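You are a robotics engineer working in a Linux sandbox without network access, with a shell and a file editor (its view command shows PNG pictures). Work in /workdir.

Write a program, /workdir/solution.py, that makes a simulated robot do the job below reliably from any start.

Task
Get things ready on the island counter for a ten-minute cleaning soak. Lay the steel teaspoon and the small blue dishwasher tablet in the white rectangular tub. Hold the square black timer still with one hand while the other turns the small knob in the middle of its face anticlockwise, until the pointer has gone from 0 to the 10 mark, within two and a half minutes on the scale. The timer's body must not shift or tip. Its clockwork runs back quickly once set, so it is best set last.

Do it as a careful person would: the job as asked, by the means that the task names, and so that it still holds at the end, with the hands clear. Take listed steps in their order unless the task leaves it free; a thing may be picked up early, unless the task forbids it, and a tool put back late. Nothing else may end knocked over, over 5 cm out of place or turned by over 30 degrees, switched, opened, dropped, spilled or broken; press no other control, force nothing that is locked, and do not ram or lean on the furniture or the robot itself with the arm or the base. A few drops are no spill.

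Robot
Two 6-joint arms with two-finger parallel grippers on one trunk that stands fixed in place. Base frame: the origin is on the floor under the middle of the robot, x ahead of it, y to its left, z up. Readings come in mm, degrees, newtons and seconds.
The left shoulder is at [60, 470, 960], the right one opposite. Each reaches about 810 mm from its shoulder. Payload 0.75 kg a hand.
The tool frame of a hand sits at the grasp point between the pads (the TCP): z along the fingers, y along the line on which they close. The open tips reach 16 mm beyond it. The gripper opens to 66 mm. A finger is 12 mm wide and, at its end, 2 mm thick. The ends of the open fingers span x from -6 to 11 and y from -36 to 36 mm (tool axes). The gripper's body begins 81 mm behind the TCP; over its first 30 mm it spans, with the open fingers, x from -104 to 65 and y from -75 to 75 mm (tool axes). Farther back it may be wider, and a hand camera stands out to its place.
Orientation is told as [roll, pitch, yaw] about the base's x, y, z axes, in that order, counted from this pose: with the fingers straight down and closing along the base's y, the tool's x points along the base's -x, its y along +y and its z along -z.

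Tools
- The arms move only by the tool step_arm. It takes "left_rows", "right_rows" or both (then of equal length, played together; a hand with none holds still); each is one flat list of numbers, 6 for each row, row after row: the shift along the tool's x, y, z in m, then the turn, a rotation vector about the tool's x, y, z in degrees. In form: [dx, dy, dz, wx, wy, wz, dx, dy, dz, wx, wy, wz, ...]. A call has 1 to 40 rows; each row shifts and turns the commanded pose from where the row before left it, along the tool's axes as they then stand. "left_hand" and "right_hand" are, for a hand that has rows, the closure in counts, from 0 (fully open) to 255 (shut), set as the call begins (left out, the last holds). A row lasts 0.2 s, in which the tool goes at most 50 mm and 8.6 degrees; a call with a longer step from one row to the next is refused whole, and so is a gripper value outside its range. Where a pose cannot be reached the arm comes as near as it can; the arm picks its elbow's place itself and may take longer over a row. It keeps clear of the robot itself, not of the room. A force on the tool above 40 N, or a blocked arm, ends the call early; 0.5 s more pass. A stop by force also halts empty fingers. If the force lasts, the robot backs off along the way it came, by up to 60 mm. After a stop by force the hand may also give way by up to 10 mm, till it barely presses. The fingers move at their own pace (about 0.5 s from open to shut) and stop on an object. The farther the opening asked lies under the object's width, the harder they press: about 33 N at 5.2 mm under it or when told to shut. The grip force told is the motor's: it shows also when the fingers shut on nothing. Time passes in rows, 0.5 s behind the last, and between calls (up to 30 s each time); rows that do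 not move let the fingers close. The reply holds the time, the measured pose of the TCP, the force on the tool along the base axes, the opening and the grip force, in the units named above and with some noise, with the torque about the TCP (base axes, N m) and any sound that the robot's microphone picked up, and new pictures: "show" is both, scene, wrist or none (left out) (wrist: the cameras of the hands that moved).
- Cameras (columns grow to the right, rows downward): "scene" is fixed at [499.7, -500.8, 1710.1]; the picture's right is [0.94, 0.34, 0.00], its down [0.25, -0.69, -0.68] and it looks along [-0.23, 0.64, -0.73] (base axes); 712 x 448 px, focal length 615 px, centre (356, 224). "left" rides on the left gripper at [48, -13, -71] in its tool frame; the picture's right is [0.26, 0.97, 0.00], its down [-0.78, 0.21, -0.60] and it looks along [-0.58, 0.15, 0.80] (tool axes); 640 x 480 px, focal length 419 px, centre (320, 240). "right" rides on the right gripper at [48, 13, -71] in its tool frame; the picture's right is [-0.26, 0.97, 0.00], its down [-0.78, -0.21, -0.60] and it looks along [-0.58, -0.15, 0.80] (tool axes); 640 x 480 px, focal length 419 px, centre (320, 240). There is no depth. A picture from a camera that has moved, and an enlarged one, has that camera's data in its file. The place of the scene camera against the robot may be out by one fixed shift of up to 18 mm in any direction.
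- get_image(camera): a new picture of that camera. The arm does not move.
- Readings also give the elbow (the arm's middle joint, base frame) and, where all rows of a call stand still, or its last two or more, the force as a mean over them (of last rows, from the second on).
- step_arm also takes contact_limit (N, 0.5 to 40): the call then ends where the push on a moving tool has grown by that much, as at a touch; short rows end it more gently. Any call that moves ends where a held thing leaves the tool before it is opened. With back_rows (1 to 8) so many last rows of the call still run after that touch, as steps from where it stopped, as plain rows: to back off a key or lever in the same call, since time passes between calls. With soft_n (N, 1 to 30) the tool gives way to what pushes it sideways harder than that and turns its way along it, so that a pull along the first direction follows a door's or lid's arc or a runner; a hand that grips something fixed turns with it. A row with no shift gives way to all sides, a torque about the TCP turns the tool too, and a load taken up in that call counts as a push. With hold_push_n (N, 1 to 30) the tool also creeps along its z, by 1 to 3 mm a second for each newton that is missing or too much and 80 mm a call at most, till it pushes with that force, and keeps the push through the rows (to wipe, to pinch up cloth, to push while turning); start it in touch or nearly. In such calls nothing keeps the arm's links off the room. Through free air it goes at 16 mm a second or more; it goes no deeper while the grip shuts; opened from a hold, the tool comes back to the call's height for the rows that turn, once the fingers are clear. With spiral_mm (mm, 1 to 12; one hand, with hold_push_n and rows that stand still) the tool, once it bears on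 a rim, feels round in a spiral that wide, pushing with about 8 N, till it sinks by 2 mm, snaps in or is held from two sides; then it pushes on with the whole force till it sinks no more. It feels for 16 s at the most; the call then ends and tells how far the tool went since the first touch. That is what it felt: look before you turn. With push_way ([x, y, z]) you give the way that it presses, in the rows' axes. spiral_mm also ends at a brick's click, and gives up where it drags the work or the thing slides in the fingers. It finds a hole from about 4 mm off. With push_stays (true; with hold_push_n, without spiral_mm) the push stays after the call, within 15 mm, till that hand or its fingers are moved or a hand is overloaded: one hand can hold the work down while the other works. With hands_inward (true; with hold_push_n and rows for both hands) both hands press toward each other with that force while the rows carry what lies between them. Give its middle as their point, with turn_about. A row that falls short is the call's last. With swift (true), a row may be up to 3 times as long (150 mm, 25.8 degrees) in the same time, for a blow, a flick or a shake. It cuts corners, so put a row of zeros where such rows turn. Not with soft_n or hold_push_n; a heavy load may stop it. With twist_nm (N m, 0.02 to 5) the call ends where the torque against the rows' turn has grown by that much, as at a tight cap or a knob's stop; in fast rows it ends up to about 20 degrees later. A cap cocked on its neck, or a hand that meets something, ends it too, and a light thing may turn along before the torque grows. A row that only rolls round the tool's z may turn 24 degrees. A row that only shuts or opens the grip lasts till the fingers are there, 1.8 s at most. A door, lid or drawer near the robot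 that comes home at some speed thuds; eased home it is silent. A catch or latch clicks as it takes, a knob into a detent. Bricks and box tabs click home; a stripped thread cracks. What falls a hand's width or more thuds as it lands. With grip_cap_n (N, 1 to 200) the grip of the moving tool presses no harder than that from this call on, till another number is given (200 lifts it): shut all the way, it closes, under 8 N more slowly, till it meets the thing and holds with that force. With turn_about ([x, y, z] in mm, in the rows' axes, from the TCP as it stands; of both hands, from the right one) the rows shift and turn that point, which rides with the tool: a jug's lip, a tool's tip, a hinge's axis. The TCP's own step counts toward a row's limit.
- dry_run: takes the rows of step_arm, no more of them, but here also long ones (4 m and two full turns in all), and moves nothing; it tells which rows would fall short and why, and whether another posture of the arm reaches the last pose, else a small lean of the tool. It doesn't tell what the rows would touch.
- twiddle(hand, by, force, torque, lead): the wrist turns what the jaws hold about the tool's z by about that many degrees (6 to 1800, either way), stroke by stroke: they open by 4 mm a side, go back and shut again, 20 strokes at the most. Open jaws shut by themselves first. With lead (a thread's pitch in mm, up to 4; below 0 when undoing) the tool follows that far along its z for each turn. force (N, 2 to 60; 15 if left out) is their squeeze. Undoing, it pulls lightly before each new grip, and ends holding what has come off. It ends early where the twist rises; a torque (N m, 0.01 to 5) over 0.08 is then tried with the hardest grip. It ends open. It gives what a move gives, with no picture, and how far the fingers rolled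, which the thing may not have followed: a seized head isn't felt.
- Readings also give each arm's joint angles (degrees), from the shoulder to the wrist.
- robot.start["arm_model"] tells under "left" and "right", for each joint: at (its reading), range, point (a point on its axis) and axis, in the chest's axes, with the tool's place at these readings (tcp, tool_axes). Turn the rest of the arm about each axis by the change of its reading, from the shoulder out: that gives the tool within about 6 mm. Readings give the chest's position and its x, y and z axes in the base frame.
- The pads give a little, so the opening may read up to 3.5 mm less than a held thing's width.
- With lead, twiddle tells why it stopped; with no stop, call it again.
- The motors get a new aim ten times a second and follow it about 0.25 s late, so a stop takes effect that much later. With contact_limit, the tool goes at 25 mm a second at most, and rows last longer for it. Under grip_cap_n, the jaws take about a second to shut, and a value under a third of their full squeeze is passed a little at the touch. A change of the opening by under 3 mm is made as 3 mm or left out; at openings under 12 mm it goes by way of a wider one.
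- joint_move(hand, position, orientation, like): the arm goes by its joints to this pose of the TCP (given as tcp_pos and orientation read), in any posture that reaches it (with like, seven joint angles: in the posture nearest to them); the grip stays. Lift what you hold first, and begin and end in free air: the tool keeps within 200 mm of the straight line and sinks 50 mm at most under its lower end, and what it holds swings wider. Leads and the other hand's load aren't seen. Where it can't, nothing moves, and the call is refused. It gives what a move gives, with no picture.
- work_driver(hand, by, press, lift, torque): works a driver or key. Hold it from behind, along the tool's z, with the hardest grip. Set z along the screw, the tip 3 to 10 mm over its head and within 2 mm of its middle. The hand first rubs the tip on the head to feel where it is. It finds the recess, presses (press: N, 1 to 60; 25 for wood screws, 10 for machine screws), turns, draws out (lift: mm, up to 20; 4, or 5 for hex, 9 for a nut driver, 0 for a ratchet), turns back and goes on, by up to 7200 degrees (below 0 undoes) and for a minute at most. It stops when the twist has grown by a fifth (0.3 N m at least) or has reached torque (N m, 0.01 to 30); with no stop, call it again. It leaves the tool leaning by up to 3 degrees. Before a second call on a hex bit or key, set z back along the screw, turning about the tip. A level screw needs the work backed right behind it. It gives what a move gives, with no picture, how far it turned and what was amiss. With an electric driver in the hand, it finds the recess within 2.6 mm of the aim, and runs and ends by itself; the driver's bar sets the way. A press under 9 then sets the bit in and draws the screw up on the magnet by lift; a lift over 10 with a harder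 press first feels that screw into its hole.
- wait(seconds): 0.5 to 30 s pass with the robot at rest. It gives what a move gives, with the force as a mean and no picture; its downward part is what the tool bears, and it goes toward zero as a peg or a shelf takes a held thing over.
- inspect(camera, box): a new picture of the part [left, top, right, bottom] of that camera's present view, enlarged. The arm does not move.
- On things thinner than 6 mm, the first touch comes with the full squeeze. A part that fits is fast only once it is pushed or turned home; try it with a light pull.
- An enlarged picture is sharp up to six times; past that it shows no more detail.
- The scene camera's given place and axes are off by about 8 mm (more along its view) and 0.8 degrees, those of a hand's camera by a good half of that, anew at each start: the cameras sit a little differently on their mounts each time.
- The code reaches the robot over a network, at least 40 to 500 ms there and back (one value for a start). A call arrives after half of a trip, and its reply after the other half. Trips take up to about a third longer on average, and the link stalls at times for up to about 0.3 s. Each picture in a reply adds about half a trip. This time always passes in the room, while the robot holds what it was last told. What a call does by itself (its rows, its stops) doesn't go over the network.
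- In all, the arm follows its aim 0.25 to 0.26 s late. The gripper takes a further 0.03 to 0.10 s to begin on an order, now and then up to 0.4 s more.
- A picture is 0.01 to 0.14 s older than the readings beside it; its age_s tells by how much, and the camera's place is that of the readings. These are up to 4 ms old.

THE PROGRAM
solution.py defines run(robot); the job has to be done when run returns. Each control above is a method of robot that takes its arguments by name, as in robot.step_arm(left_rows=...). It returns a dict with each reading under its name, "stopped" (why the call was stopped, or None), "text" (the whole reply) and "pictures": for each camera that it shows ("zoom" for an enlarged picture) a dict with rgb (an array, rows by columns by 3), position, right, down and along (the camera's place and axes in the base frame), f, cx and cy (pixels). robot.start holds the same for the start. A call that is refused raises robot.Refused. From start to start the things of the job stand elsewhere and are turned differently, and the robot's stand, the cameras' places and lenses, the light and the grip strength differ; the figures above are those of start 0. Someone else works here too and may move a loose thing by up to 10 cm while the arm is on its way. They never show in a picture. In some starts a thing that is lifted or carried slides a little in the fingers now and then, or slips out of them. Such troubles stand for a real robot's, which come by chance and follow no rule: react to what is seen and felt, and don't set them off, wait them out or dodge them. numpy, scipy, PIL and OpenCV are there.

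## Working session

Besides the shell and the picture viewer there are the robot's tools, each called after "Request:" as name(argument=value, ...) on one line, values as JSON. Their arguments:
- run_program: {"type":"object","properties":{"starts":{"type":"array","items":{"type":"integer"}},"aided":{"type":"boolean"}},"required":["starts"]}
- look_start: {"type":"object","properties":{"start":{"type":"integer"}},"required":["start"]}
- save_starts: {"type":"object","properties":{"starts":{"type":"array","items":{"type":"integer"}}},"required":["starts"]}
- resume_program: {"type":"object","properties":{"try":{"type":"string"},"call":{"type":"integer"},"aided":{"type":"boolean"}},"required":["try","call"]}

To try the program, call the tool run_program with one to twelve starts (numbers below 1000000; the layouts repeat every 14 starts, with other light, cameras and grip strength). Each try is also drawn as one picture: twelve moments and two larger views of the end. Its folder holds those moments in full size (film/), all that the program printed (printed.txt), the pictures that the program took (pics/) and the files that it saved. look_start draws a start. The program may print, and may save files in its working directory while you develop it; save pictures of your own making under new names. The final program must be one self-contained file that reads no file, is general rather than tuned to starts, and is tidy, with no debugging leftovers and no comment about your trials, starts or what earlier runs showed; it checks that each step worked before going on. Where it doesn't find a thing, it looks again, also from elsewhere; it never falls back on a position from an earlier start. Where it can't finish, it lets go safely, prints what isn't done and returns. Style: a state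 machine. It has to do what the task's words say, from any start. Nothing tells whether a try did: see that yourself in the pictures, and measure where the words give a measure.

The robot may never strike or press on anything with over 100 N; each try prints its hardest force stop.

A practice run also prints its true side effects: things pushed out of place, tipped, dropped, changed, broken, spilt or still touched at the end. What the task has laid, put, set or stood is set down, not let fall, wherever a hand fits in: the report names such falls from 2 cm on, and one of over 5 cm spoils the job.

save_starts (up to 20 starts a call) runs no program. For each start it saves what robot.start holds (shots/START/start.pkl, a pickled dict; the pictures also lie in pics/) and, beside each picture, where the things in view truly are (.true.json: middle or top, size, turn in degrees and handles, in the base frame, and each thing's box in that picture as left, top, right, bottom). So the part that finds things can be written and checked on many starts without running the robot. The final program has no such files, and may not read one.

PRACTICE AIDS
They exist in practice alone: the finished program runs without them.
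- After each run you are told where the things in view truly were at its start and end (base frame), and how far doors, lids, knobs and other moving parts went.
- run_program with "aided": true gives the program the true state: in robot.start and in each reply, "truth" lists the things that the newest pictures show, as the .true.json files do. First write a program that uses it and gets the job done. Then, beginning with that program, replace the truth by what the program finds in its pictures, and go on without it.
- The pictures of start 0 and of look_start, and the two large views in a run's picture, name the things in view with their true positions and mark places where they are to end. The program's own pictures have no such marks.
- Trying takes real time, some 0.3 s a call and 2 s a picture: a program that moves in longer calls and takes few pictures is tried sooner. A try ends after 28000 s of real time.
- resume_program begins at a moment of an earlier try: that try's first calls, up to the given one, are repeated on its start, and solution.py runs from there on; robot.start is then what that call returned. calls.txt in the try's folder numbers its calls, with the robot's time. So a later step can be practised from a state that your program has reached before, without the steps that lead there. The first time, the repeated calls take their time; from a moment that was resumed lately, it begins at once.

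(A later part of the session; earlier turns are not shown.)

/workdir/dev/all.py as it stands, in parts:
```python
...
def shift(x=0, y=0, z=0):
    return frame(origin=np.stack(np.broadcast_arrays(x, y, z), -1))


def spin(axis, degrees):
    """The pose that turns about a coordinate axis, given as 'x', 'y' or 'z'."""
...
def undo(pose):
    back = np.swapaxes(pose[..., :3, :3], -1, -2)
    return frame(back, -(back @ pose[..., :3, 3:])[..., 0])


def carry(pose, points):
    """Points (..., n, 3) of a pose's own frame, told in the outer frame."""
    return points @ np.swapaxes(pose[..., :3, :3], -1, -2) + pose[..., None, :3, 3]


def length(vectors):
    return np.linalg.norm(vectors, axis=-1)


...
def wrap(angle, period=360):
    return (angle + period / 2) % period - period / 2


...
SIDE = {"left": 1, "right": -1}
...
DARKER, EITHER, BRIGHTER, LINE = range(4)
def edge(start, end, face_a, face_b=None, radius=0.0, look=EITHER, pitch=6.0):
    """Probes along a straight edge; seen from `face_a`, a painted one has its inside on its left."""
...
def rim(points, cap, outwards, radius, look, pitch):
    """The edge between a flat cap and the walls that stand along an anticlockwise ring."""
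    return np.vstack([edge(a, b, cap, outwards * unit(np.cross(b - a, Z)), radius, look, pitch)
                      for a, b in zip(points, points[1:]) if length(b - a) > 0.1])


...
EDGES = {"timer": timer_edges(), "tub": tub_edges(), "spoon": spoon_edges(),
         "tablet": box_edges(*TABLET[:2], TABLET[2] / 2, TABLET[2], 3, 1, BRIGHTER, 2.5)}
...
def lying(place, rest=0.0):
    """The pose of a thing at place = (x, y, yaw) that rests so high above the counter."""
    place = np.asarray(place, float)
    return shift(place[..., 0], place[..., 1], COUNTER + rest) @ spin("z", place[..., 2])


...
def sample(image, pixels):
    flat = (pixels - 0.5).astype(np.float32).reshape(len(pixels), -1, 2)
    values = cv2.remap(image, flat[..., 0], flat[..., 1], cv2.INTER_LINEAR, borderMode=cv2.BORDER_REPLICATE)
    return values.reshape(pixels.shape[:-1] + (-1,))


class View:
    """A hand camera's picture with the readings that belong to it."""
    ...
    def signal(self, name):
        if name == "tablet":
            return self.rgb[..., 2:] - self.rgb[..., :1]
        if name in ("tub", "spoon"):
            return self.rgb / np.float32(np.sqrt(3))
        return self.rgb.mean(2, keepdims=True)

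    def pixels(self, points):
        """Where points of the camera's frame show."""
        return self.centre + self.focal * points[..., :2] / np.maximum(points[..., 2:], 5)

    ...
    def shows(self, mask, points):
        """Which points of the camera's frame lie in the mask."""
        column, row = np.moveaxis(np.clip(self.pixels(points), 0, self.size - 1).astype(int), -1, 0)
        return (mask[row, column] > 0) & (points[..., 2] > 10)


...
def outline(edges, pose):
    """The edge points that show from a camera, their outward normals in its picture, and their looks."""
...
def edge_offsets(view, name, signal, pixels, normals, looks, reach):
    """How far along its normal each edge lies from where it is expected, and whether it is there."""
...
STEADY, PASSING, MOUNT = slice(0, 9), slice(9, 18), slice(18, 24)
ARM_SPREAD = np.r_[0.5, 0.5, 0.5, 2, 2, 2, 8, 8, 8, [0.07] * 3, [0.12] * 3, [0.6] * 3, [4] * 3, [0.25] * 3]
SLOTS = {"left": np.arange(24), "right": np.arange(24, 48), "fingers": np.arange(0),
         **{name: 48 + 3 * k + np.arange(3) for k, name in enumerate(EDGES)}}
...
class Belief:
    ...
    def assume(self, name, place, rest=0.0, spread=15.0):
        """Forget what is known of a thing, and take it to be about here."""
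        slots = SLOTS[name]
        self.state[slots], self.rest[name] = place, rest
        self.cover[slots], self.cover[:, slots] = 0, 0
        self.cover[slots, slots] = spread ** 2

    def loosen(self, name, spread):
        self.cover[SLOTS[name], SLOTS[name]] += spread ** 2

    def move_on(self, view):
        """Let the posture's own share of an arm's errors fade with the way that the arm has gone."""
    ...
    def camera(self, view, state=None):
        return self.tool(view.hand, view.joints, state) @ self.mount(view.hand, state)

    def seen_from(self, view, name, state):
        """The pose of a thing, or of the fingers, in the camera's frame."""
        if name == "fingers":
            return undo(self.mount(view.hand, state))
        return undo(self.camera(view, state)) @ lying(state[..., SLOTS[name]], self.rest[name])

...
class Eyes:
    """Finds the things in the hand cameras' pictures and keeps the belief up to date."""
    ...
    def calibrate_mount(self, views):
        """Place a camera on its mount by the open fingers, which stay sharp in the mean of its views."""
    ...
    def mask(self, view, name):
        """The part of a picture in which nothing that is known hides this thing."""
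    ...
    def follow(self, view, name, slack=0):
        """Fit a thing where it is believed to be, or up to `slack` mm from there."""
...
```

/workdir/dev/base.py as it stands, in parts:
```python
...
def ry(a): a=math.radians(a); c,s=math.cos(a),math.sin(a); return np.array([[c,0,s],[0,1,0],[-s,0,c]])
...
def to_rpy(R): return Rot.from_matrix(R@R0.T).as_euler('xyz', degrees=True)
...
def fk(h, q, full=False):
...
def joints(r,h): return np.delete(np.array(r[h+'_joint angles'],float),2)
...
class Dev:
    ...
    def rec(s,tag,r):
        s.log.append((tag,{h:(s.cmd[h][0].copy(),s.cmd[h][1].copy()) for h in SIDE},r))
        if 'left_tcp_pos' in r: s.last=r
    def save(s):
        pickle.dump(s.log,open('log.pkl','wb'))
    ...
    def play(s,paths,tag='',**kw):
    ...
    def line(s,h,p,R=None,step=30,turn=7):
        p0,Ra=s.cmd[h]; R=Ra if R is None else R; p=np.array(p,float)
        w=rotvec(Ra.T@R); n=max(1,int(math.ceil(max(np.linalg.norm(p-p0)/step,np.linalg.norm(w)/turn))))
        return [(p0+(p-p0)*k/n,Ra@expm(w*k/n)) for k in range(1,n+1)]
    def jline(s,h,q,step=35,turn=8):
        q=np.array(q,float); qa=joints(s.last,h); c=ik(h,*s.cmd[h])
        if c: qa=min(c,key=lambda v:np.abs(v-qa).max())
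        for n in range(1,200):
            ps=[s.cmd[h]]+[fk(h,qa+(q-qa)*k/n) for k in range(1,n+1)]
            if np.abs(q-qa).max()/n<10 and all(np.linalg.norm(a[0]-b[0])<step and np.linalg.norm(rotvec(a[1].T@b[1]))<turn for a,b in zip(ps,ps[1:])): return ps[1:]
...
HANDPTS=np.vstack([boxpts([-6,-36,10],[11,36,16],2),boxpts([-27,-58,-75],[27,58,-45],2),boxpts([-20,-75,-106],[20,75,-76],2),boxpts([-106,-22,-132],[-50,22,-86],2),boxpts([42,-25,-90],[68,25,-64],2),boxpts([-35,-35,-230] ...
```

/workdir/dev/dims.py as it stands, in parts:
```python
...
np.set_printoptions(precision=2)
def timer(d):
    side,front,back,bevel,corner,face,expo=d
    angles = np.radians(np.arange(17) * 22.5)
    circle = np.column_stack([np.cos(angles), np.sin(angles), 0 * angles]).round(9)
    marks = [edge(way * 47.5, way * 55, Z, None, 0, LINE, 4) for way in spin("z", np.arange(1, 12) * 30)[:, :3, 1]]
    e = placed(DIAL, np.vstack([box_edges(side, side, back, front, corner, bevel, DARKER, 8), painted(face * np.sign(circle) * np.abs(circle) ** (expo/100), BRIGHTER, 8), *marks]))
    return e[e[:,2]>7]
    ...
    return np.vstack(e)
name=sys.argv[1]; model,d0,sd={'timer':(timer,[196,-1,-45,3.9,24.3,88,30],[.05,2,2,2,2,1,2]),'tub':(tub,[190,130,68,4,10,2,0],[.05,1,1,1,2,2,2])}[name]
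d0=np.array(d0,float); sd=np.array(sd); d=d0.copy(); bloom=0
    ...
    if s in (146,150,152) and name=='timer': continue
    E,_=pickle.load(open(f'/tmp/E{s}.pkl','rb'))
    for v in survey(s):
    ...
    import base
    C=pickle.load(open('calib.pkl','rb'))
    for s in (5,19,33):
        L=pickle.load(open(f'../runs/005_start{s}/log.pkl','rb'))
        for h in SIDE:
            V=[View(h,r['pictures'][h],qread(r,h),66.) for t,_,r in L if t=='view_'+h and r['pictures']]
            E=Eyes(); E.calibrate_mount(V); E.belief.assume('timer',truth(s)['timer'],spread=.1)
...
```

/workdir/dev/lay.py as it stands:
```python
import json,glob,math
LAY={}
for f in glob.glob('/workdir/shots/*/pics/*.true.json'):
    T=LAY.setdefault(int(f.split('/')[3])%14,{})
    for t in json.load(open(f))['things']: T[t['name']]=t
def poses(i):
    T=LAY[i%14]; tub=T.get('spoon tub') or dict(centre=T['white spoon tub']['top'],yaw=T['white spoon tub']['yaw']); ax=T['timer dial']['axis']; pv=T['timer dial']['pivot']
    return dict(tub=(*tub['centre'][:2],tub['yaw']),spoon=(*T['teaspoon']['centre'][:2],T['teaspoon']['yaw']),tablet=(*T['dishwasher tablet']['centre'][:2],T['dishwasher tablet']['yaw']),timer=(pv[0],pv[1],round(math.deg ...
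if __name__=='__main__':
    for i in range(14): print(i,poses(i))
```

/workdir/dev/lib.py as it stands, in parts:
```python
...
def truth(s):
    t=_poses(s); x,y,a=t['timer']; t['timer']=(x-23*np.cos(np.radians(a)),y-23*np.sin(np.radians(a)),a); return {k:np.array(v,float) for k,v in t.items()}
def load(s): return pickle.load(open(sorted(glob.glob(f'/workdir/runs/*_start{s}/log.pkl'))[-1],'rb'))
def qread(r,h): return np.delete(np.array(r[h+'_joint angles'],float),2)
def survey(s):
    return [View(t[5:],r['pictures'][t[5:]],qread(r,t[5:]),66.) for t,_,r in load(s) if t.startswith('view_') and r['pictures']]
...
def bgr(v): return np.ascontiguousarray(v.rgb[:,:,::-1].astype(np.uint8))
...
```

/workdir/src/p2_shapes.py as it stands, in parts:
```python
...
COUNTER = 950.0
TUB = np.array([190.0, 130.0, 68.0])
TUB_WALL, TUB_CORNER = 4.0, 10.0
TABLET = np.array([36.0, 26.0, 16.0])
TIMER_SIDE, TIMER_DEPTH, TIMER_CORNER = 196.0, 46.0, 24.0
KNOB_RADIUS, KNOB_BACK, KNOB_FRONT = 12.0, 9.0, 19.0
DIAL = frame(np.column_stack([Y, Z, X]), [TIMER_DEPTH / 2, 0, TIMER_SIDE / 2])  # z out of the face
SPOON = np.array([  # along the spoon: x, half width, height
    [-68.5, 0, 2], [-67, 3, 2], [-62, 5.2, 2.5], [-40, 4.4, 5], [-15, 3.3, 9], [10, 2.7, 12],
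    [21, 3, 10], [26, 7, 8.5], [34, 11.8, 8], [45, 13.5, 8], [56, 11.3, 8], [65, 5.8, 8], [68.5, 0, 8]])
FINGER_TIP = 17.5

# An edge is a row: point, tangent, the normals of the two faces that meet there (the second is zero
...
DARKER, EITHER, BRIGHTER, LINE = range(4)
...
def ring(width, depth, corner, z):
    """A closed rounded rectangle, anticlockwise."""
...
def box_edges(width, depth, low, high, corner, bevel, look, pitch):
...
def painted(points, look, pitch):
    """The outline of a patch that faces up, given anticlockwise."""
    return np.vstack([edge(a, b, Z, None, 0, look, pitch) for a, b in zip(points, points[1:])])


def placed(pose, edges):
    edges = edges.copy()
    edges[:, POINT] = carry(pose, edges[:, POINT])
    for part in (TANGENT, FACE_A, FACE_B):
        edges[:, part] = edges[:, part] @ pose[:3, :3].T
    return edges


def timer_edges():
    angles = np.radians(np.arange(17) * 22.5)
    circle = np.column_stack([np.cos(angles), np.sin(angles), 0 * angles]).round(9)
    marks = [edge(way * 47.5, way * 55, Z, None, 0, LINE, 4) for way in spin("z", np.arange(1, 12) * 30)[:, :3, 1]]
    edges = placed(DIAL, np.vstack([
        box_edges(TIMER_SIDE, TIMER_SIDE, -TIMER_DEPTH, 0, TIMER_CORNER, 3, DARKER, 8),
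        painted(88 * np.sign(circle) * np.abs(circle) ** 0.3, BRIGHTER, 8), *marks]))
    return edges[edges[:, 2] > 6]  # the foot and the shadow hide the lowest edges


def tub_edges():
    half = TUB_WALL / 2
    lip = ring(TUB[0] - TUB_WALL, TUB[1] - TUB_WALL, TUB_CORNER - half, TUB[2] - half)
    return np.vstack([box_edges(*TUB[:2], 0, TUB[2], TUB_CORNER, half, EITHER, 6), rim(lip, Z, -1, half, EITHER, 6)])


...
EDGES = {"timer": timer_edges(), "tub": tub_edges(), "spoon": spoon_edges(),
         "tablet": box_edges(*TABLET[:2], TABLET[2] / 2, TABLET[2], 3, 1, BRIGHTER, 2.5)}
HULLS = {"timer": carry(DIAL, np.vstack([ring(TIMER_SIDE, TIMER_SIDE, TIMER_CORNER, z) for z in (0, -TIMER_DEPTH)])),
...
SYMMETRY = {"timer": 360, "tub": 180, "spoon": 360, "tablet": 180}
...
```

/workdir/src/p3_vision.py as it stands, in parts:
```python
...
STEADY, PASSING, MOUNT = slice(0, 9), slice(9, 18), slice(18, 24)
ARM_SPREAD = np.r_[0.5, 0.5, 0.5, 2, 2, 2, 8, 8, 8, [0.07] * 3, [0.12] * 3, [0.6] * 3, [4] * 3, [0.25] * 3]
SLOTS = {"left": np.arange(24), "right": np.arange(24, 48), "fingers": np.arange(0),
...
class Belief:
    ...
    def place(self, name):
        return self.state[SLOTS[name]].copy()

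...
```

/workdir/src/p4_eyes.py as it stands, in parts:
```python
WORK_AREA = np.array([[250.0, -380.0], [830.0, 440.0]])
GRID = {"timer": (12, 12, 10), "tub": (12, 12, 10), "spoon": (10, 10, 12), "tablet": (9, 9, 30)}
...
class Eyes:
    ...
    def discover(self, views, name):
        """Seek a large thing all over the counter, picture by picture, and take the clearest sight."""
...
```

```bash
cd /workdir/dev; cat > dims2.py <<'EOF'
from lib import *
np.set_printoptions(precision=2)
src=open('dims.py').read(); exec(src[src.index('def timer'):src.index('name=sys')])
MODEL={'timer':timer,'tub':tub}
d0=np.array([196,-.6,-45.3,3.9,24.3,89,31, 190,130,67.5,3.5,8.4,2.7,0, 0,0.]); sd=np.array([3,1,2,2,2,2,2, 2,2,1,1,1,2,1, .5,.5]); d=d0.copy(); DS={'timer':np.arange(7),'tub':np.arange(7,14)}
if len(sys.argv)>1: sd[14:]=1e-3
sets=[]
C=pickle.load(open('calib.pkl','rb'))
for s in list(range(140,154))+[5,19,33]:
    tr=truth(s); E=Eyes()
    if s>100: V=survey(s); st=pickle.load(open(f'/tmp/E{s}.pkl','rb'))[0].belief.state
    else:
        L=pickle.load(open(f'../runs/005_start{s}/log.pkl','rb')); V=[View(t[5:],r['pictures'][t[5:]],qread(r,t[5:]),66.) for t,_,r in L if t.startswith('view_') and r['pictures']]
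    for h in SIDE: E.calibrate_mount([v for v in V if v.hand==h])
    for n in MODEL: E.belief.assume(n,tr[n],spread=.35)
    prior=copy.deepcopy(E.belief)
    for n in MODEL: EDGES[n]=MODEL[n](d[DS[n]])
    if s<100: E.belief.state[SLOTS['left'][:9]]=[0.04,-0.25,0.25,-0.59,-2.22,-0.09,-7.4,-1.6,-0.5]; E.belief.state[SLOTS['right'][:9]]=[-0.02,-0.2,0.04,1.19,2.56,1.59,10.9,-4.2,1.6]
    items=[];seen=set()
    for rep in range(2):
      for k in ([3,7,1,2,5,6,0,4] if s>100 else range(len(V))):
        v=V[k]; E.belief.move_on(v); ok=[]
        for n in ('tub','timer'):
            if E.follow(v,n,50 if rep==0 and s>100 else 0).good: ok.append(n)
        if rep and ok: items.append((v,ok,E.belief.state.copy(),{n:E.mask(v,n) for n in ok}))
    sets.append((s,prior,E.belief,items))
for it in range(4):
    H=np.diag(1/sd**2); g=(d0-d)/sd**2; back=[]
    ED={n:[MODEL[n]((d+np.r_[np.zeros((1,16)),np.eye(16)[DS[n]]*1e-3][k])[DS[n]]) for k in range(8)] for n in MODEL}
    for s,prior,b,items in sets:
        n0=60; N=n0+9*len(items)+16; A=np.zeros((N,N)); r=np.zeros(N); A[:n0,:n0]=np.linalg.inv(prior.cover)
        for i,(v,names,st,masks) in enumerate(items):
            ps=n0+9*i+np.arange(9); A[ps,ps]+=1/ARM_SPREAD[PASSING]**2
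            for name in names:
                sl=np.r_[SLOTS[v.hand],SLOTS[name]]; P=b.seen_from(v,name,st+np.vstack([0*st,np.eye(len(st))[sl]*.01]))
                pts,n,looks=outline(ED[name][0],P[0]); sh=v.shows(masks[name],carry(P[0],pts)); n=n[sh]; px=v.pixels(carry(P,pts[sh]))
                noise=np.hypot(.7,.3*v.focal/carry(P[0],pts[sh])[:,2])
                off,found=edge_offsets(v,name,v.signal(name),px[0],n,looks[sh],2.5*np.median(noise)/.7)
                J=((px[1:]-px[0])*n).sum(-1).T/.01
                try: Jd=np.array([((v.pixels(carry(P[0],outline(e,P[0])[0][sh]))-px[0])*n).sum(1)/1e-3 for e in ED[name][1:]]).T
                except IndexError: continue
                gg=v.rgb.mean(2); pol=np.sign(sample(gg,px[0]+n*(off[:,None]-1.5))-sample(gg,px[0]+n*(off[:,None]+1.5)))[:,0]*(looks[sh]!=LINE)
                kb=14+(name=='tub'); off=off-pol*d[kb]
                w=found/noise**2/(1+off**2/1.0**2)/max(1,found.sum()/50); col=sl.copy(); col[PASSING]=ps; col=np.r_[col,N-16+DS[name],N-16+kb]
                y=off+J@(st-prior.state)[sl]; J=np.column_stack([J,Jd,pol])
                A[np.ix_(col,col)]+=J.T@(J*w[:,None]); r[col]+=J.T@(w*y)
        K=np.linalg.solve(A[:-16,:-16],np.column_stack([A[:-16,-16:],r[:-16]])); H+=A[-16:,-16:]-A[-16:,:-16]@K[:,:16]; g+=r[-16:]-A[-16:,:-16]@K[:,16]; back.append(K)
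    x=np.linalg.solve(H,g); d+=x; pas=[]
    for (s,prior,b,items),K in zip(sets,back):
        u=K[:,16]-K[:,:16]@x
        for i,(v,names,st,m) in enumerate(items): st[:]=prior.state+u[:60]; st[SLOTS[v.hand][PASSING]]=u[60+9*i:69+9*i]; pas.append(u[60+9*i:69+9*i])
    print(d,len(pas))
print('sd',np.sqrt(np.diag(np.linalg.inv(H))),'passing',np.std(pas,0))
for s,prior,b,items in sets: print(s,*[items[0][2][SLOTS[h][STEADY]] for h in SIDE])
EOF
export OMP_NUM_THREADS=1 OPENBLAS_NUM_THREADS=1; python dims2.py nobloom > /tmp/a & python dims2.py; wait; head -5 /tmp/a
```

```text
[195.49  -0.51 -45.21   4.04  24.89  88.7   31.21 189.26 129.31  67.07   3.32   7.64   3.87  -0.06   0.19   0.25] 205
[195.44  -0.51 -45.21   3.98  24.97  88.72  31.36 189.1  129.14  66.92   3.21   7.51   3.99  -0.03   0.2    0.36] 205
[195.4   -0.53 -45.19   3.95  24.97  88.73  31.43 189.02 129.05  66.86   3.14   7.46   4.05  -0.01   0.2    0.4 ] 205
[195.37  -0.54 -45.19   3.93  24.96  88.74  31.45 188.96 128.99  66.82   3.1    7.43   4.07  -0.     0.19   0.43] 205
sd [0.12 0.07 0.07 0.14 0.11 0.05 0.11 0.15 0.12 0.09 0.1  0.14 0.18 0.07 0.03 0.03] passing [0.02 0.02 0.02 0.04 0.03 0.03 0.16 0.17 0.13]
140 [-0.09 -0.05  0.11  0.8   0.46  0.93  2.96  3.64  2.42] [ 0.33  0.    0.27 -1.35  1.75 -1.68  6.36  0.83  2.44]
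141 [ 0.03  0.08 -0.07  0.5   1.04  2.25  2.08  3.58  1.84] [-0.36  0.19 -0.21  1.13  0.37 -1.41 -0.49 -1.47  0.58]
142 [-0.62 -0.06  0.35  2.46  1.51 -0.72  6.39  6.12  2.73] [-0.66  0.04  0.22  2.17 -2.03  0.81 -6.89 -2.54  1.8 ]
143 [-0.17 -0.35 -0.35  0.53  0.55  3.52  0.63  2.09 -3.85] [ 0.01 -0.28 -0.34 -0.03  0.61  0.8   1.32 -0.29 -0.72]
144 [ 0.07 -0.14 -0.22 -0.47  4.07  1.52 12.27  0.62 -0.1 ] [-0.46  0.11  0.19  1.17  1.58  0.91  6.17 -2.81  2.78]
145 [ 0.04  0.09  0.02 -0.57 -2.25 -0.01 -9.26  0.15  1.78] [-0.25 -0.14  0.01  1.07  2.49  1.66  9.56 -3.81  1.76]
146 [ 0.63  0.04 -0.19 -2.07  1.47  0.59  2.71 -1.74  0.01] [-0.09  0.14  0.12 -0.09  1.99  0.43  6.33 -0.68  4.32]
147 [ 0.04  0.14 -0.65 -0.2   0.03 -1.53 -4.49  0.21 -1.56] [-0.4   0.35 -0.19  1.69  0.01 -0.4  -2.67 -2.71  2.37]
148 [-0.99 -0.52  0.05  3.02  0.63 -0.68  4.65  4.01 -2.03] [ 1.23 -0.04 -0.15 -4.3   1.52  1.36  4.05  4.25  0.41]
149 [ 0.88  0.09 -0.02 -4.33  0.06  1.29 -4.61 -6.55 -1.48] [-0.65  0.31 -0.23  2.8   1.48 -1.74  4.69 -6.22  2.13]
150 [-0.69 -0.3  -0.29  2.88 -0.17 -2.03  1.58  6.32 -2.23] [ 0.6   0.1   0.15 -2.76 -2.11 -2.34 -8.88  3.27  2.93]
151 [ 0.92  0.07 -0.25 -3.71 -0.3  -2.56 -4.83 -4.3   1.7 ] [-0.05  0.06  0.09  0.42 -0.63 -2.96 -1.8  -1.29  1.14]
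152 [ 0.63 -0.1  -0.43 -2.15  1.15 -0.26  0.52 -2.3  -4.75] [-0.06  0.13 -0.01  0.79 -0.72  2.77 -1.3  -3.79  2.17]
153 [ 0.7   0.42  0.02 -2.36 -0.85 -1.08 -5.87 -2.76  2.21] [ 0.21  0.23  0.43 -1.51  2.17 -0.66  6.03  2.13  4.1 ]
5 [ 0.02 -0.23  0.34 -0.5  -2.22  0.01 -8.5  -1.43  1.83] [-0.05 -0.2   0.07  1.15  2.49  1.75 10.15 -4.1   1.44]
19 [ 0.16 -0.21  0.37 -0.56 -2.17  0.13 -7.61 -1.07  2.23] [-0.05 -0.2   0.05  1.18  2.49  1.67 10.09 -4.15  1.35]
33 [ 0.08 -0.18  0.32 -0.55 -2.25  0.13 -8.33 -0.94  1.9 ] [-0.07 -0.13  0.01  1.11  2.5   1.72  9.58 -4.02  1.39]
[195.24  -0.71 -45.02   3.97  24.84  88.83  31.33 189.77 129.79  67.34   3.81   7.9    3.72  -0.1    0.     0.  ] 205
[195.14  -0.74 -45.     3.9   24.91  88.86  31.5  189.96 129.91  67.29   3.98   7.9    3.75  -0.03   0.     0.  ] 205
[195.11  -0.75 -44.99   3.85  24.92  88.88  31.56 190.02 129.95  67.27   4.05   7.91   3.75  -0.     0.     0.  ] 205
[195.11  -0.75 -44.98   3.84  24.93  88.89  31.59 190.06 130.01  67.27   4.09   7.93   3.75   0.02   0.     0.  ] 205
sd [0.11 0.07 0.07 0.14 0.11 0.05 0.11 0.14 0.11 0.08 0.08 0.13 0.18 0.07 0.   0.  ] passing [0.02 0.02 0.02 0.04 0.03 0.03 0.16 0.16 0.13]
```

```bash
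cd /workdir/src; python - <<'EOF'
s=open('p2_shapes.py').read()
s=s.replace("TUB_WALL, TUB_CORNER = 4.0, 10.0","TUB_WALL, TUB_CORNER = 4.0, 8.0")
s=s.replace("TIMER_SIDE, TIMER_DEPTH, TIMER_CORNER = 196.0, 46.0, 24.0","TIMER_SIDE, TIMER_DEPTH, TIMER_CORNER = 195.2, 44.2, 24.9")
s=s.replace("[TIMER_DEPTH / 2, 0, TIMER_SIDE / 2])  # z out of the face","[22.85, 0, 98])  # the middle of the timer's face, z outwards")
s=s.replace('''    edges = placed(DIAL, np.vstack([
        box_edges(TIMER_SIDE, TIMER_SIDE, -TIMER_DEPTH, 0, TIMER_CORNER, 3, DARKER, 8),
        painted(88 * np.sign(circle) * np.abs(circle) ** 0.3, BRIGHTER, 8), *marks]))
    return edges[edges[:, 2] > 6]''','''    body = box_edges(TIMER_SIDE, TIMER_SIDE, -TIMER_DEPTH / 2, TIMER_DEPTH / 2, TIMER_CORNER, 3.9, DARKER, 8)
    face = np.vstack([painted(88.9 * np.sign(circle) * np.abs(circle) ** 0.316, BRIGHTER, 8), *marks])
    edges = np.vstack([placed(shift(-DIAL[0, 3]) @ DIAL, body), placed(DIAL, face)])
    return edges[edges[:, 2] > 7]''')
s=s.replace('''    lip = ring(TUB[0] - TUB_WALL, TUB[1] - TUB_WALL, TUB_CORNER - half, TUB[2] - half)
    return np.vstack([box_edges(*TUB[:2], 0, TUB[2], TUB_CORNER, half, EITHER, 6)''','''    lip = ring(TUB[0] - TUB_WALL, TUB[1] - TUB_WALL, TUB_CORNER - half, TUB[2] - half)
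    return np.vstack([box_edges(*TUB[:2], 1, TUB[2], TUB_CORNER, half, EITHER, 6)''')
s=s.replace("TUB = np.array([190.0, 130.0, 68.0])","TUB = np.array([190.0, 130.0, 67.4])")
open('p2_shapes.py','w').write(s)
s=open('p3_vision.py').read()
s=s.replace("np.r_[0.5, 0.5, 0.5, 2, 2, 2, 8, 8, 8, [0.07] * 3, [0.12] * 3, [0.6] * 3,","np.r_[0.6, 0.4, 0.4, 2.3, 2, 2, 7, 6, 4, [0.05] * 3, [0.1] * 3, [0.5] * 3,")
open('p3_vision.py','w').write(s)
s=open('p4_eyes.py').read()
s+='''
    def locate(self, views, name, low=None, high=None, rest=0.0):
        """Seek a thing in all the pictures at once; keep the place that they agree on best."""
        if low is None:
            low, high = WORK_AREA
        guesses = self.guesses(views, name, [*low, 0], [*high, SYMMETRY[name] - GRID[name][2]], rest)
        if SYMMETRY[name] == 360:
            guesses += [guesses[0] + [0, 0, 180]]
        before, best = self.belief, (0, self.belief)
        for guess in guesses:
            self.belief, merits = copy.deepcopy(before), []
            self.belief.assume(name, guess, rest)
            for view in views:
                self.belief.move_on(view)
                fit = self.follow(view, name)
                merits.append(fit.merit if fit.good else min(0, 0.3 * fit.merit))
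            LOG.append((name, guess, merits))
            best = max(best, (sum(merits), self.belief), key=lambda entry: entry[0])
        self.belief = best[1]
        return best[0] > 0
LOG=[]
'''
open('p4_eyes.py','w').write(s)
EOF
cd ../dev; cat > t2.py <<'EOF'
from lib import *
from multiprocessing import Pool
cv2.setNumThreads(1)
def one(s):
    out=[];t=time.time(); LOG.clear()
    V=survey(s); E=Eyes(); tr=truth(s); ims=[bgr(v) for v in V]
    for h in SIDE: f=E.calibrate_mount([v for v in V if v.hand==h])
    V=[V[k] for k in [3,7,1,2,5,6,0,4]]
    out.append(E.discover(V,'tub'))
    for v in V: E.belief.move_on(v); f=E.follow(v,'tub',50)
    for name in ('timer','tablet','spoon'):
        ok=E.locate(V,name)
        e=E.belief.place(name)-tr[name]; e[2]=wrap(e[2],SYMMETRY[name]); out.append(f'\n  {name} {ok} {e}')
        L=sorted([l for l in LOG if l[0]==name],key=lambda l:-sum(l[2])); out.append(np.round(L[0][2]).astype(int)); out.append([round(sum(l[2])) for l in L[1:]])
    pickle.dump((E,None),open(f'/tmp/E{s}.pkl','wb'))
    return f'{s} {time.time()-t:.0f}s '+' '.join(map(str,out))
with Pool(2) as p:
    for o in p.imap(one,[int(a) for a in sys.argv[1:]] or range(140,154)): print(o)
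EOF
export OMP_NUM_THREADS=1 OPENBLAS_NUM_THREADS=1; time python t2.py
```

```text
140 11s True 
  timer True [-4.5 -3.8 -0.3] [32 52 -2  7  4 11  0 27] [54] 
  tablet True [-3.8 -4.1  0.5] [ 0  6  0  0  0  0 -2  0] [3] 
  spoon True [-3.3 -2.6  0.8] [ 3 -2  0  0  6  0  6  0] [-12]
141 11s True 
  timer True [-0.7 -0.3  0.4] [10 16 46  0 21 -2  8  4] [-1] 
  tablet True [-1.2 -0.4  0.4] [ 5 -1  0  0  0  0 -2  0] [2] 
  spoon True [-3.   1.2  1. ] [ 4  0  0  0 -2 -1  7  0] [-14]
142 17s True 
  timer True [-0.3 -0.1  0.2] [23 49 15 14 49 34  0 28] [33] 
  tablet False [-369.  -71.   -2.] [ 0  0  0 -1  0  0  0  0] [-4] 
  spoon True [-1.7 -1.4  0.6] [ 0  7 -2  0 -1  0  0  0] [-12]
143 12s True 
  timer True [-0.4 -2.1 -0.1] [22 53  5 28 25 20  6 41] [83] 
  tablet False [-415.  105.  -88.] [-3  0 -1  0  4  0 -1 -2] [] 
  spoon True [ 2.4  0.1 -0.9] [ 5  0 -2  0  0  0 -2  0] [-20]
144 17s True 
  timer True [-9.6  2.5  0.3] [22 -2 17  9 39 -4  6 15] [-4] 
  tablet False [-396. -237.    3.] [ 0 -1  0  0 -1  0 -2  0] [-6] 
  spoon True [-10.3   3.3  -0.1] [ 0  0 -1  0  0  0  5  0] [-9, -19]
145 13s True 
  timer True [ 0.6 -0.4 -0.2] [49 49 42 33 32 54 20 21] [89] 
  tablet False [-513.   61.   -1.] [-1  0 -2 -2 -2  4 -2 -1] [-7] 
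  spoon True [0.9 0.  0.7] [ 4  0  8  0 -2  0  8  0] [-33]
146 11s True 
  timer True [-3.8  3.5 -0. ] [42 21 50 47  6  2 -1  0] [65] 
  tablet False [-356.  186.   45.] [-3  3 -3 -2  0  0  0 -3] [] 
  spoon True [-3.8  1.8 -0.7] [0 0 6 0 4 3 0 4] [-9]
147 14s True 
  timer True [5.2 0.4 0.5] [28 51 49 41 -2 16  0  3] [65] 
  tablet False [-379.   22.  -29.] [ 0  0 -2  0 -2  0 -3 -3] [] 
  spoon True [ 5.6 -1.3  0.5] [ 3 -2  3  0  4  0 -2  4] [6, -14]
148 13s True 
  timer True [ -6.5 -10.1  -0.7] [20  0 21 14 25 10 -1 25] [-13] 
  tablet False [-372. -138.  -31.] [ 0 -3  0  0 -3  0 -1  0] [] 
  spoon True [-4.1 -8.8 -1.5] [-2 -2  0  0  8 -1 -1  0] [-16, -17]
149 16s True 
  timer True [ 1.7 10.5  0.6] [40 50 -4 49 32 54 -2 -1] [79] 
  tablet False [-493.  -19.  -19.] [-2  2 -1  2 -4  2 -1 -3] [] 
  spoon True [ 0.5  9.2 -0.3] [ 6 10  6 -1  9 -1 -1 -2] [-12]
150 11s True 
  timer True [ 2.7 -5.5 -0.3] [53 48 42 45  9 29  8  8] [105] 
  tablet True [ 2.8 -4.9 -1. ] [-1 10 -4  0  0  0  0 -2] [] 
  spoon True [ 4.4 -3.9  0.1] [ 6  0  0  0 -1  0 -2  0] [-7]
151 11s True 
  timer True [ 4.1  0.1 -0.1] [ 5 49 -1  6 29 29  0 11] [10] 
  tablet False [-542. -181.  -52.] [-2  0  0  0  0  0  0  0] [] 
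  spoon True [ 0.8 -3.3 -1. ] [ 4  0  0  0  0  0 -1  0] [-10]
152 10s True 
  timer True [1.4 5.  0.7] [15 44 21 25 22 48  0 19] [69] 
  tablet False [-416.   78.   29.] [ 0  0 -3  0  0  0  0  0] [-3] 
  spoon True [0.1 5.1 1.3] [ 8  4  0  0 -1 -2  0 -3] [-14]
153 12s True 
  timer True [-1.2  0.7 -0.1] [50  0 50 35  5 -1 10  7] [41] 
  tablet True [ 0.2 -0.3  0.2] [-2  0  0 11 -2 -1  0  0] [7] 
  spoon True [-1.5  0.6 -1.7] [ 0  0  5  0  0 -1  0  2] [-13]
real	1m34.499s
user	2m20.777s
sys	0m12.093s
```

```bash
cd /workdir/dev; cat > t3.py <<'EOF'
from lib import *
ims=[]
for name,s,k,z in (('tablet',141,1,10),('tablet',140,1,10),('tablet',147,1,10),('spoon',141,1,4),('spoon',145,2,4),('spoon',149,2,4)):
    E,_=pickle.load(open(f'/tmp/E{s}.pkl','rb')); v=survey(s)[k]; E.belief.move_on(v)
    if name not in E.belief.rest: E.belief.assume(name,truth(s)[name]+E.belief.place('timer')-truth(s)['timer'])
    E.belief.loosen(name,3)
    f=E.belief.fit(v,name,E.mask(v,name)); d=f.belief.debug
    c=d[0].mean(0); w=640//z; x0,y0=np.clip(c-w/2,0,[640-w,480-w]).astype(int)
    im=cv2.resize(bgr(v)[y0:y0+w,x0:x0+w],None,fx=z,fy=z,interpolation=cv2.INTER_CUBIC)
    for p,mm,ff,nn in zip(d[0]-[x0,y0],d[2],d[3],d[4]): cv2.circle(im,(int(p[0]*z),int(p[1]*z)),2,(0,255,0) if ff and abs(mm)<1.2*nn else (0,0,255) if ff else (255,0,255),-1)
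    ims.append(im)
cv2.imwrite('../my/p.png',np.vstack([np.hstack(ims[:3]),np.hstack(ims[3:])]))
EOF
python t3.py
```

```text
(no output)
```

View /workdir/my/p.png

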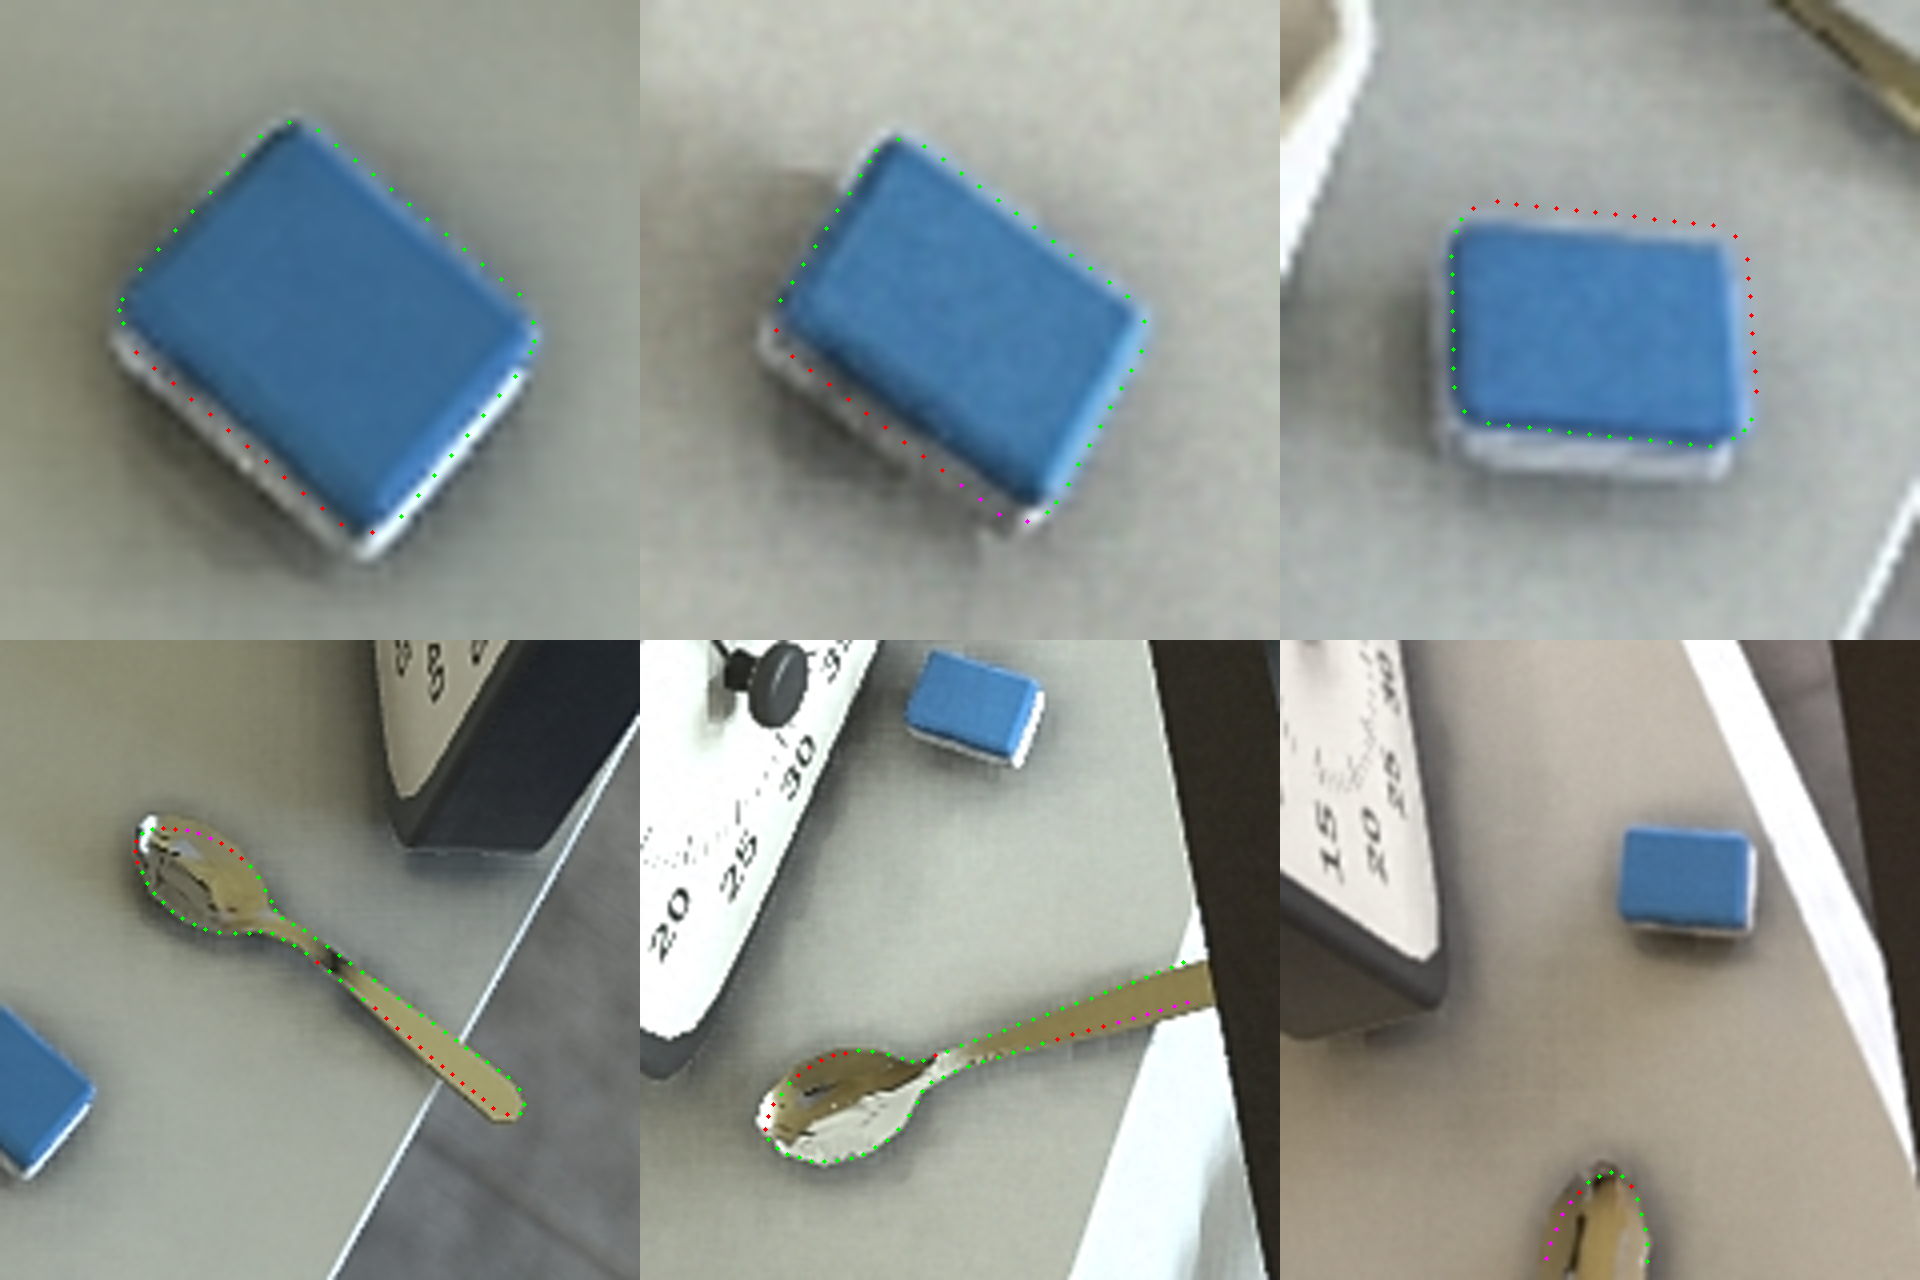

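```bash
cd /workdir/dev; cat > dims3.py <<'EOF'
from lib import *
np.set_printoptions(precision=1)
XS=np.array([-68.5,-66.5,-61,-40,-15,5,14,21,26,34,45,56,64,68.5])
def spoon(d):
    S=np.column_stack([np.r_[d[26],XS[1:-1],d[27]],np.r_[0,d[:12],0],d[12:26]]); P=np.vstack([S*[1,-1,1],S[-2::-1]]); n=np.maximum(1,np.round(np.abs(np.diff(np.r_[XS,XS[-2::-1]]))/4))
    return np.vstack([edge(a,b,Z,None,0,EITHER,length(b-a)/k) for a,b,k in zip(P,P[1:],n)])
def tablet(d):
    L,W,low,high,corner,bevel,b2=d
    e=[rim(ring(L-2*bevel,W-2*bevel,corner-bevel,high-bevel),Z,1,bevel,BRIGHTER,2.5),rim(ring(L-2*b2,W-2*b2,max(corner-b2,.3),low),-Z,1,b2,BRIGHTER,2.5)]
    for sx in (-1,1):
        for sy in (-1,1): e.append(edge([sx*(L/2-corner),sy*(W/2-corner),low],[sx*(L/2-corner),sy*(W/2-corner),high-bevel],sx*X,sy*Y,corner,BRIGHTER,2.5))
    return np.vstack(e)
name=sys.argv[1]
if name=='spoon':
    model=spoon; d0=np.r_[3.5,6,5.2,4,3,2.9,3.3,7,11.8,13.5,11.3,6.5, 2,2,2.5,5,9,11.5,11.5,10,9,9,9,9,9,9,-68.5,68.5]; sd=np.r_[[1.5]*12,[2.5]*14,1,1]
else: model=tablet; d0=np.array([35,25,10,16,3.5,2,0.]); sd=np.array([1,1,2,.3,1,1,.01])
d=d0.copy(); sets=[]
for s in range(140,154):
    E,_=pickle.load(open(f'/tmp/E{s}.pkl','rb')); tr=truth(s); b=E.belief; V=survey(s)
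    A=np.array([tr[n][:2] for n in('tub','timer')]); B=np.array([b.place(n)[:2] for n in('tub','timer')]); a=np.mean([wrap(b.place(n)[2]-tr[n][2],180) for n in ('tub','timer')])
    p=B.mean(0)+spin('z',a)[:2,:2]@(tr[name][:2]-A.mean(0))
    for h in SIDE: b.state[SLOTS[h][PASSING]]=0
    sets.append((b,np.r_[p,tr[name][2]+a],[(v,E.mask(v,name)) for v in V]))
for it in range(6):
    k=len(d); H=np.diag(1/sd**2); g=(d0-d)/sd**2; ED=[model(d+x) for x in np.vstack([0*d,np.eye(k)*1e-3])]; hits=probes=0
    for b,p,items in sets:
        for v,m in items:
            cam=undo(b.camera(v)); u=np.zeros(3)
            for rep in range(3):
                P=cam@lying(p+u+np.vstack([np.zeros(3),np.eye(3)*.01])); pts,n,looks=outline(ED[0],P[0]); sh=v.shows(m,carry(P[0],pts))
                if sh.sum()<20: break
                n=n[sh]; px=v.pixels(carry(P,pts[sh])); off,found=edge_offsets(v,name,v.signal(name),px[0],n,looks[sh],3)
                J=((px[1:]-px[0])*n).sum(-1).T/.01; w=found/.5/(1+off**2)/max(1,found.sum()/50); A=J.T@(J*w[:,None])+np.eye(3)/.8**2; y=off+J@u
                if rep<2: u=np.linalg.solve(A,J.T@(w*y))
            else:
                try: Jd=np.array([((v.pixels(carry(P[0],outline(e,P[0])[0][sh]))-px[0])*n).sum(1)/1e-3 for e in ED[1:]]).T
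                except IndexError: continue
                B=J.T@(Jd*w[:,None]); H+=Jd.T@(Jd*w[:,None])-B.T@np.linalg.solve(A,B); g+=Jd.T@(w*y)-B.T@np.linalg.solve(A,J.T@(w*y)); hits+=(found&(abs(off)<.9)).sum(); probes+=len(off)
    d+=np.linalg.solve(H,g); print(hits,probes,d)
print(np.sqrt(np.diag(np.linalg.inv(H))))
EOF
export OMP_NUM_THREADS=1 OPENBLAS_NUM_THREADS=1; python dims3.py tablet > /tmp/a & python dims3.py spoon; wait; cat /tmp/a
```

```text
3150 4145 [  4.7   6.2   5.7   3.7   2.7   2.9   3.1   6.4  11.8  14.1  12.1   6.5   0.5   0.8   0.9   4.1   8.2  10.7  10.5   8.    7.9   7.3   7.6   8.6   9.7   8.4 -69.   68.6]
3528 4145 [  4.8   6.3   5.8   3.7   2.6   2.8   3.1   6.   11.8  14.4  12.6   6.5   0.3   0.4   0.6   3.9   8.1  10.6  10.4   7.3   7.3   6.5   6.9   8.2  10.7   8.5 -69.2  68.6]
3598 4144 [  4.9   6.4   5.8   3.7   2.6   2.8   3.2   6.   11.8  14.4  12.7   6.5   0.2   0.4   0.4   3.9   8.   10.5  10.3   7.    7.1   6.2   6.6   7.9  11.    9.  -69.2  68.6]
3616 4143 [  4.9   6.4   5.8   3.7   2.6   2.8   3.2   6.   11.8  14.4  12.8   6.6   0.3   0.4   0.4   3.8   8.   10.5  10.4   6.9   6.9   6.1   6.6   7.8  11.    9.6 -69.2  68.6]
3622 4142 [  4.9   6.4   5.8   3.7   2.6   2.8   3.1   6.   11.8  14.4  12.8   6.5   0.2   0.4   0.4   3.9   8.   10.5  10.3   6.9   6.9   6.    6.5   7.7  11.1   9.9 -69.1  68.6]
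3613 4144 [  4.9   6.4   5.8   3.7   2.6   2.8   3.1   6.   11.8  14.4  12.8   6.5   0.2   0.4   0.4   3.9   8.   10.5  10.3   6.9   6.8   6.    6.5   7.6  11.1  10.4 -69.2  68.6]
[0.3 0.1 0.1 0.1 0.1 0.1 0.1 0.2 0.1 0.1 0.1 0.2 0.7 0.5 0.3 0.2 0.2 0.2 0.3 0.3 0.3 0.3 0.3 0.3 0.4 0.7 0.3 0.3]
3028 3099 [35.3 25.3 11.  15.3  3.1  1.9  0. ]
3224 3259 [35.4 25.4 11.2 15.2  3.   1.9  0. ]
3227 3258 [35.4 25.4 11.2 15.1  2.9  1.8  0. ]
3227 3258 [35.4 25.4 11.2 15.1  2.9  1.8  0. ]
3225 3258 [35.3 25.4 11.2 15.1  2.9  1.8  0. ]
3227 3258 [35.3 25.4 11.2 15.1  2.9  1.8  0. ]
[0.1 0.1 0.2 0.2 0.1 0.3 0. ]
```

```bash
cd /workdir/src; python - <<'EOF'
s=open('p2_shapes.py').read()
a=s.index("SPOON = np.array"); b=s.index("FINGER_TIP")
s=s[:a]+'''SPOON = np.array([  # along the spoon: x, half width, height
    [-69, 0, 0.5], [-66.5, 4.9, 0.5], [-61, 6.4, 0.6], [-40, 5.8, 3.9], [-15, 3.7, 8], [5, 2.6, 10.5],
    [14, 2.8, 10.3], [21, 3.1, 7.5], [26, 6, 6.8], [34, 11.8, 6.1], [45, 14.3, 6.5], [56, 12.7, 7.8],
    [64, 6.5, 10.7], [68.6, 0, 11]])
'''+s[b:]
s=s.replace("box_edges(*TABLET[:2], TABLET[2] / 2, TABLET[2], 3, 1, BRIGHTER, 2.5)}","box_edges(35.4, 25.4, 10.2, 15.2, 3, 1.8, BRIGHTER, 2)}  # the tablet's blue top")
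open('p2_shapes.py','w').write(s)
EOF
cd ../dev; cat > e8.py <<'EOF'
def run(robot):
    d=Dev(robot); rng=np.random.default_rng(1); out=[]
    try:
        d.play({h:d.line(h,d.cmd[h][0]+[0,SIDE[h]*50,50],ry(-10)@d.cmd[h][1]) for h in SIDE},'up')
        d.play({h:d.jline(h,[10,-5,45,0,100,0]) for h in SIDE},'up')
        for q0 in ([10,-5,45,0,100,0],[-15,50,50,-20,50,30],[-25,30,75,70,60,-100],[-20,58,33,-60,35,60]):
            q=np.array(q0,float)
            for h in SIDE:
                p,R=fk(h,q)
                r=robot.joint_move(hand=h,position=[float(v) for v in p],orientation=[float(v) for v in to_rpy(R)],like=[float(v) for v in np.insert(q,2,0)]); d.rec('jm',r); d.cmd[h]=(p,R)
                print(h,p,joints(r,h)-q,r['stopped'],r['time_s'])
            out.append((q.copy(),0,{h:joints(r,h) for h in SIDE},r['time_s'],{h:r[h+'_ft_force'] for h in SIDE}))
            for k in range(45):
                step=rng.choice([.3,1,3])*rng.normal(size=6)*(k%5!=4)-.15*(q-q0)*(k%5!=4); n=int(rng.choice([2,6]))
                n=max(n,int(np.abs(step).max()/2)+1)
                paths={h:[fk(h,q+step*j/n) for j in range(1,n+1)] for h in SIDE}; q=q+step
                r=d.play({h:v+[v[-1]]*int(k%2*3) for h,v in paths.items()},'step')
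                out.append((q.copy(),n,{h:joints(r,h) for h in SIDE},r['time_s'],{h:r[h+'_ft_force'] for h in SIDE}))
                if r['stopped']: print(r['text']); break
    finally:
        d.save(); pickle.dump(out,open('steps.pkl','wb'))
EOF
python -c "
from base import *
for q in ([10,-5,45,0,100,0],[-15,50,50,-20,50,30],[-25,30,75,70,60,-100],[-20,58,33,-60,35,60]):
    p,R=fk('left',q); print(p,(p+HANDPTS@R.T).min(0))
"; cat base.py e8.py > ../solution.py
```

```text
[ 409.1  408.5 1340.8] [ 231.   340.4 1321.5]
[688.8 692.7 891.2] [546.8 560.  869.6]
[ 647.6  564.6 1029.4] [452.  526.5 992. ]
[ 729.5  819.3 1003.1] [556.9 619.2 955.6]
```

```bash
cd /workdir/dev; sed -i 's/for q0 in (.*):/for q0 in ([10,-5,45,0,100,0],[0,28,50,-20,50,30],[0,15,80,70,50,-100],[0,46,33,-75,40,60]):/' e8.py; python -c "
from base import *
for q in ([10,-5,45,0,100,0],[0,28,50,-20,50,30],[0,15,80,70,50,-100],[0,46,33,-75,40,60]):
    p,R=fk('left',q); print(p,(p+HANDPTS@R.T).min(0))
"; cat base.py e8.py > ../solution.py
```

```text
[ 409.1  408.5 1340.8] [ 231.   340.4 1321.5]
[ 702.4  522.3 1145.3] [ 492.6  419.7 1124.1]
[ 617.4  326.2 1144.9] [ 446.   292.7 1096.5]
[ 768.2  594.1 1179.4] [ 562.   419.2 1108.9]
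```

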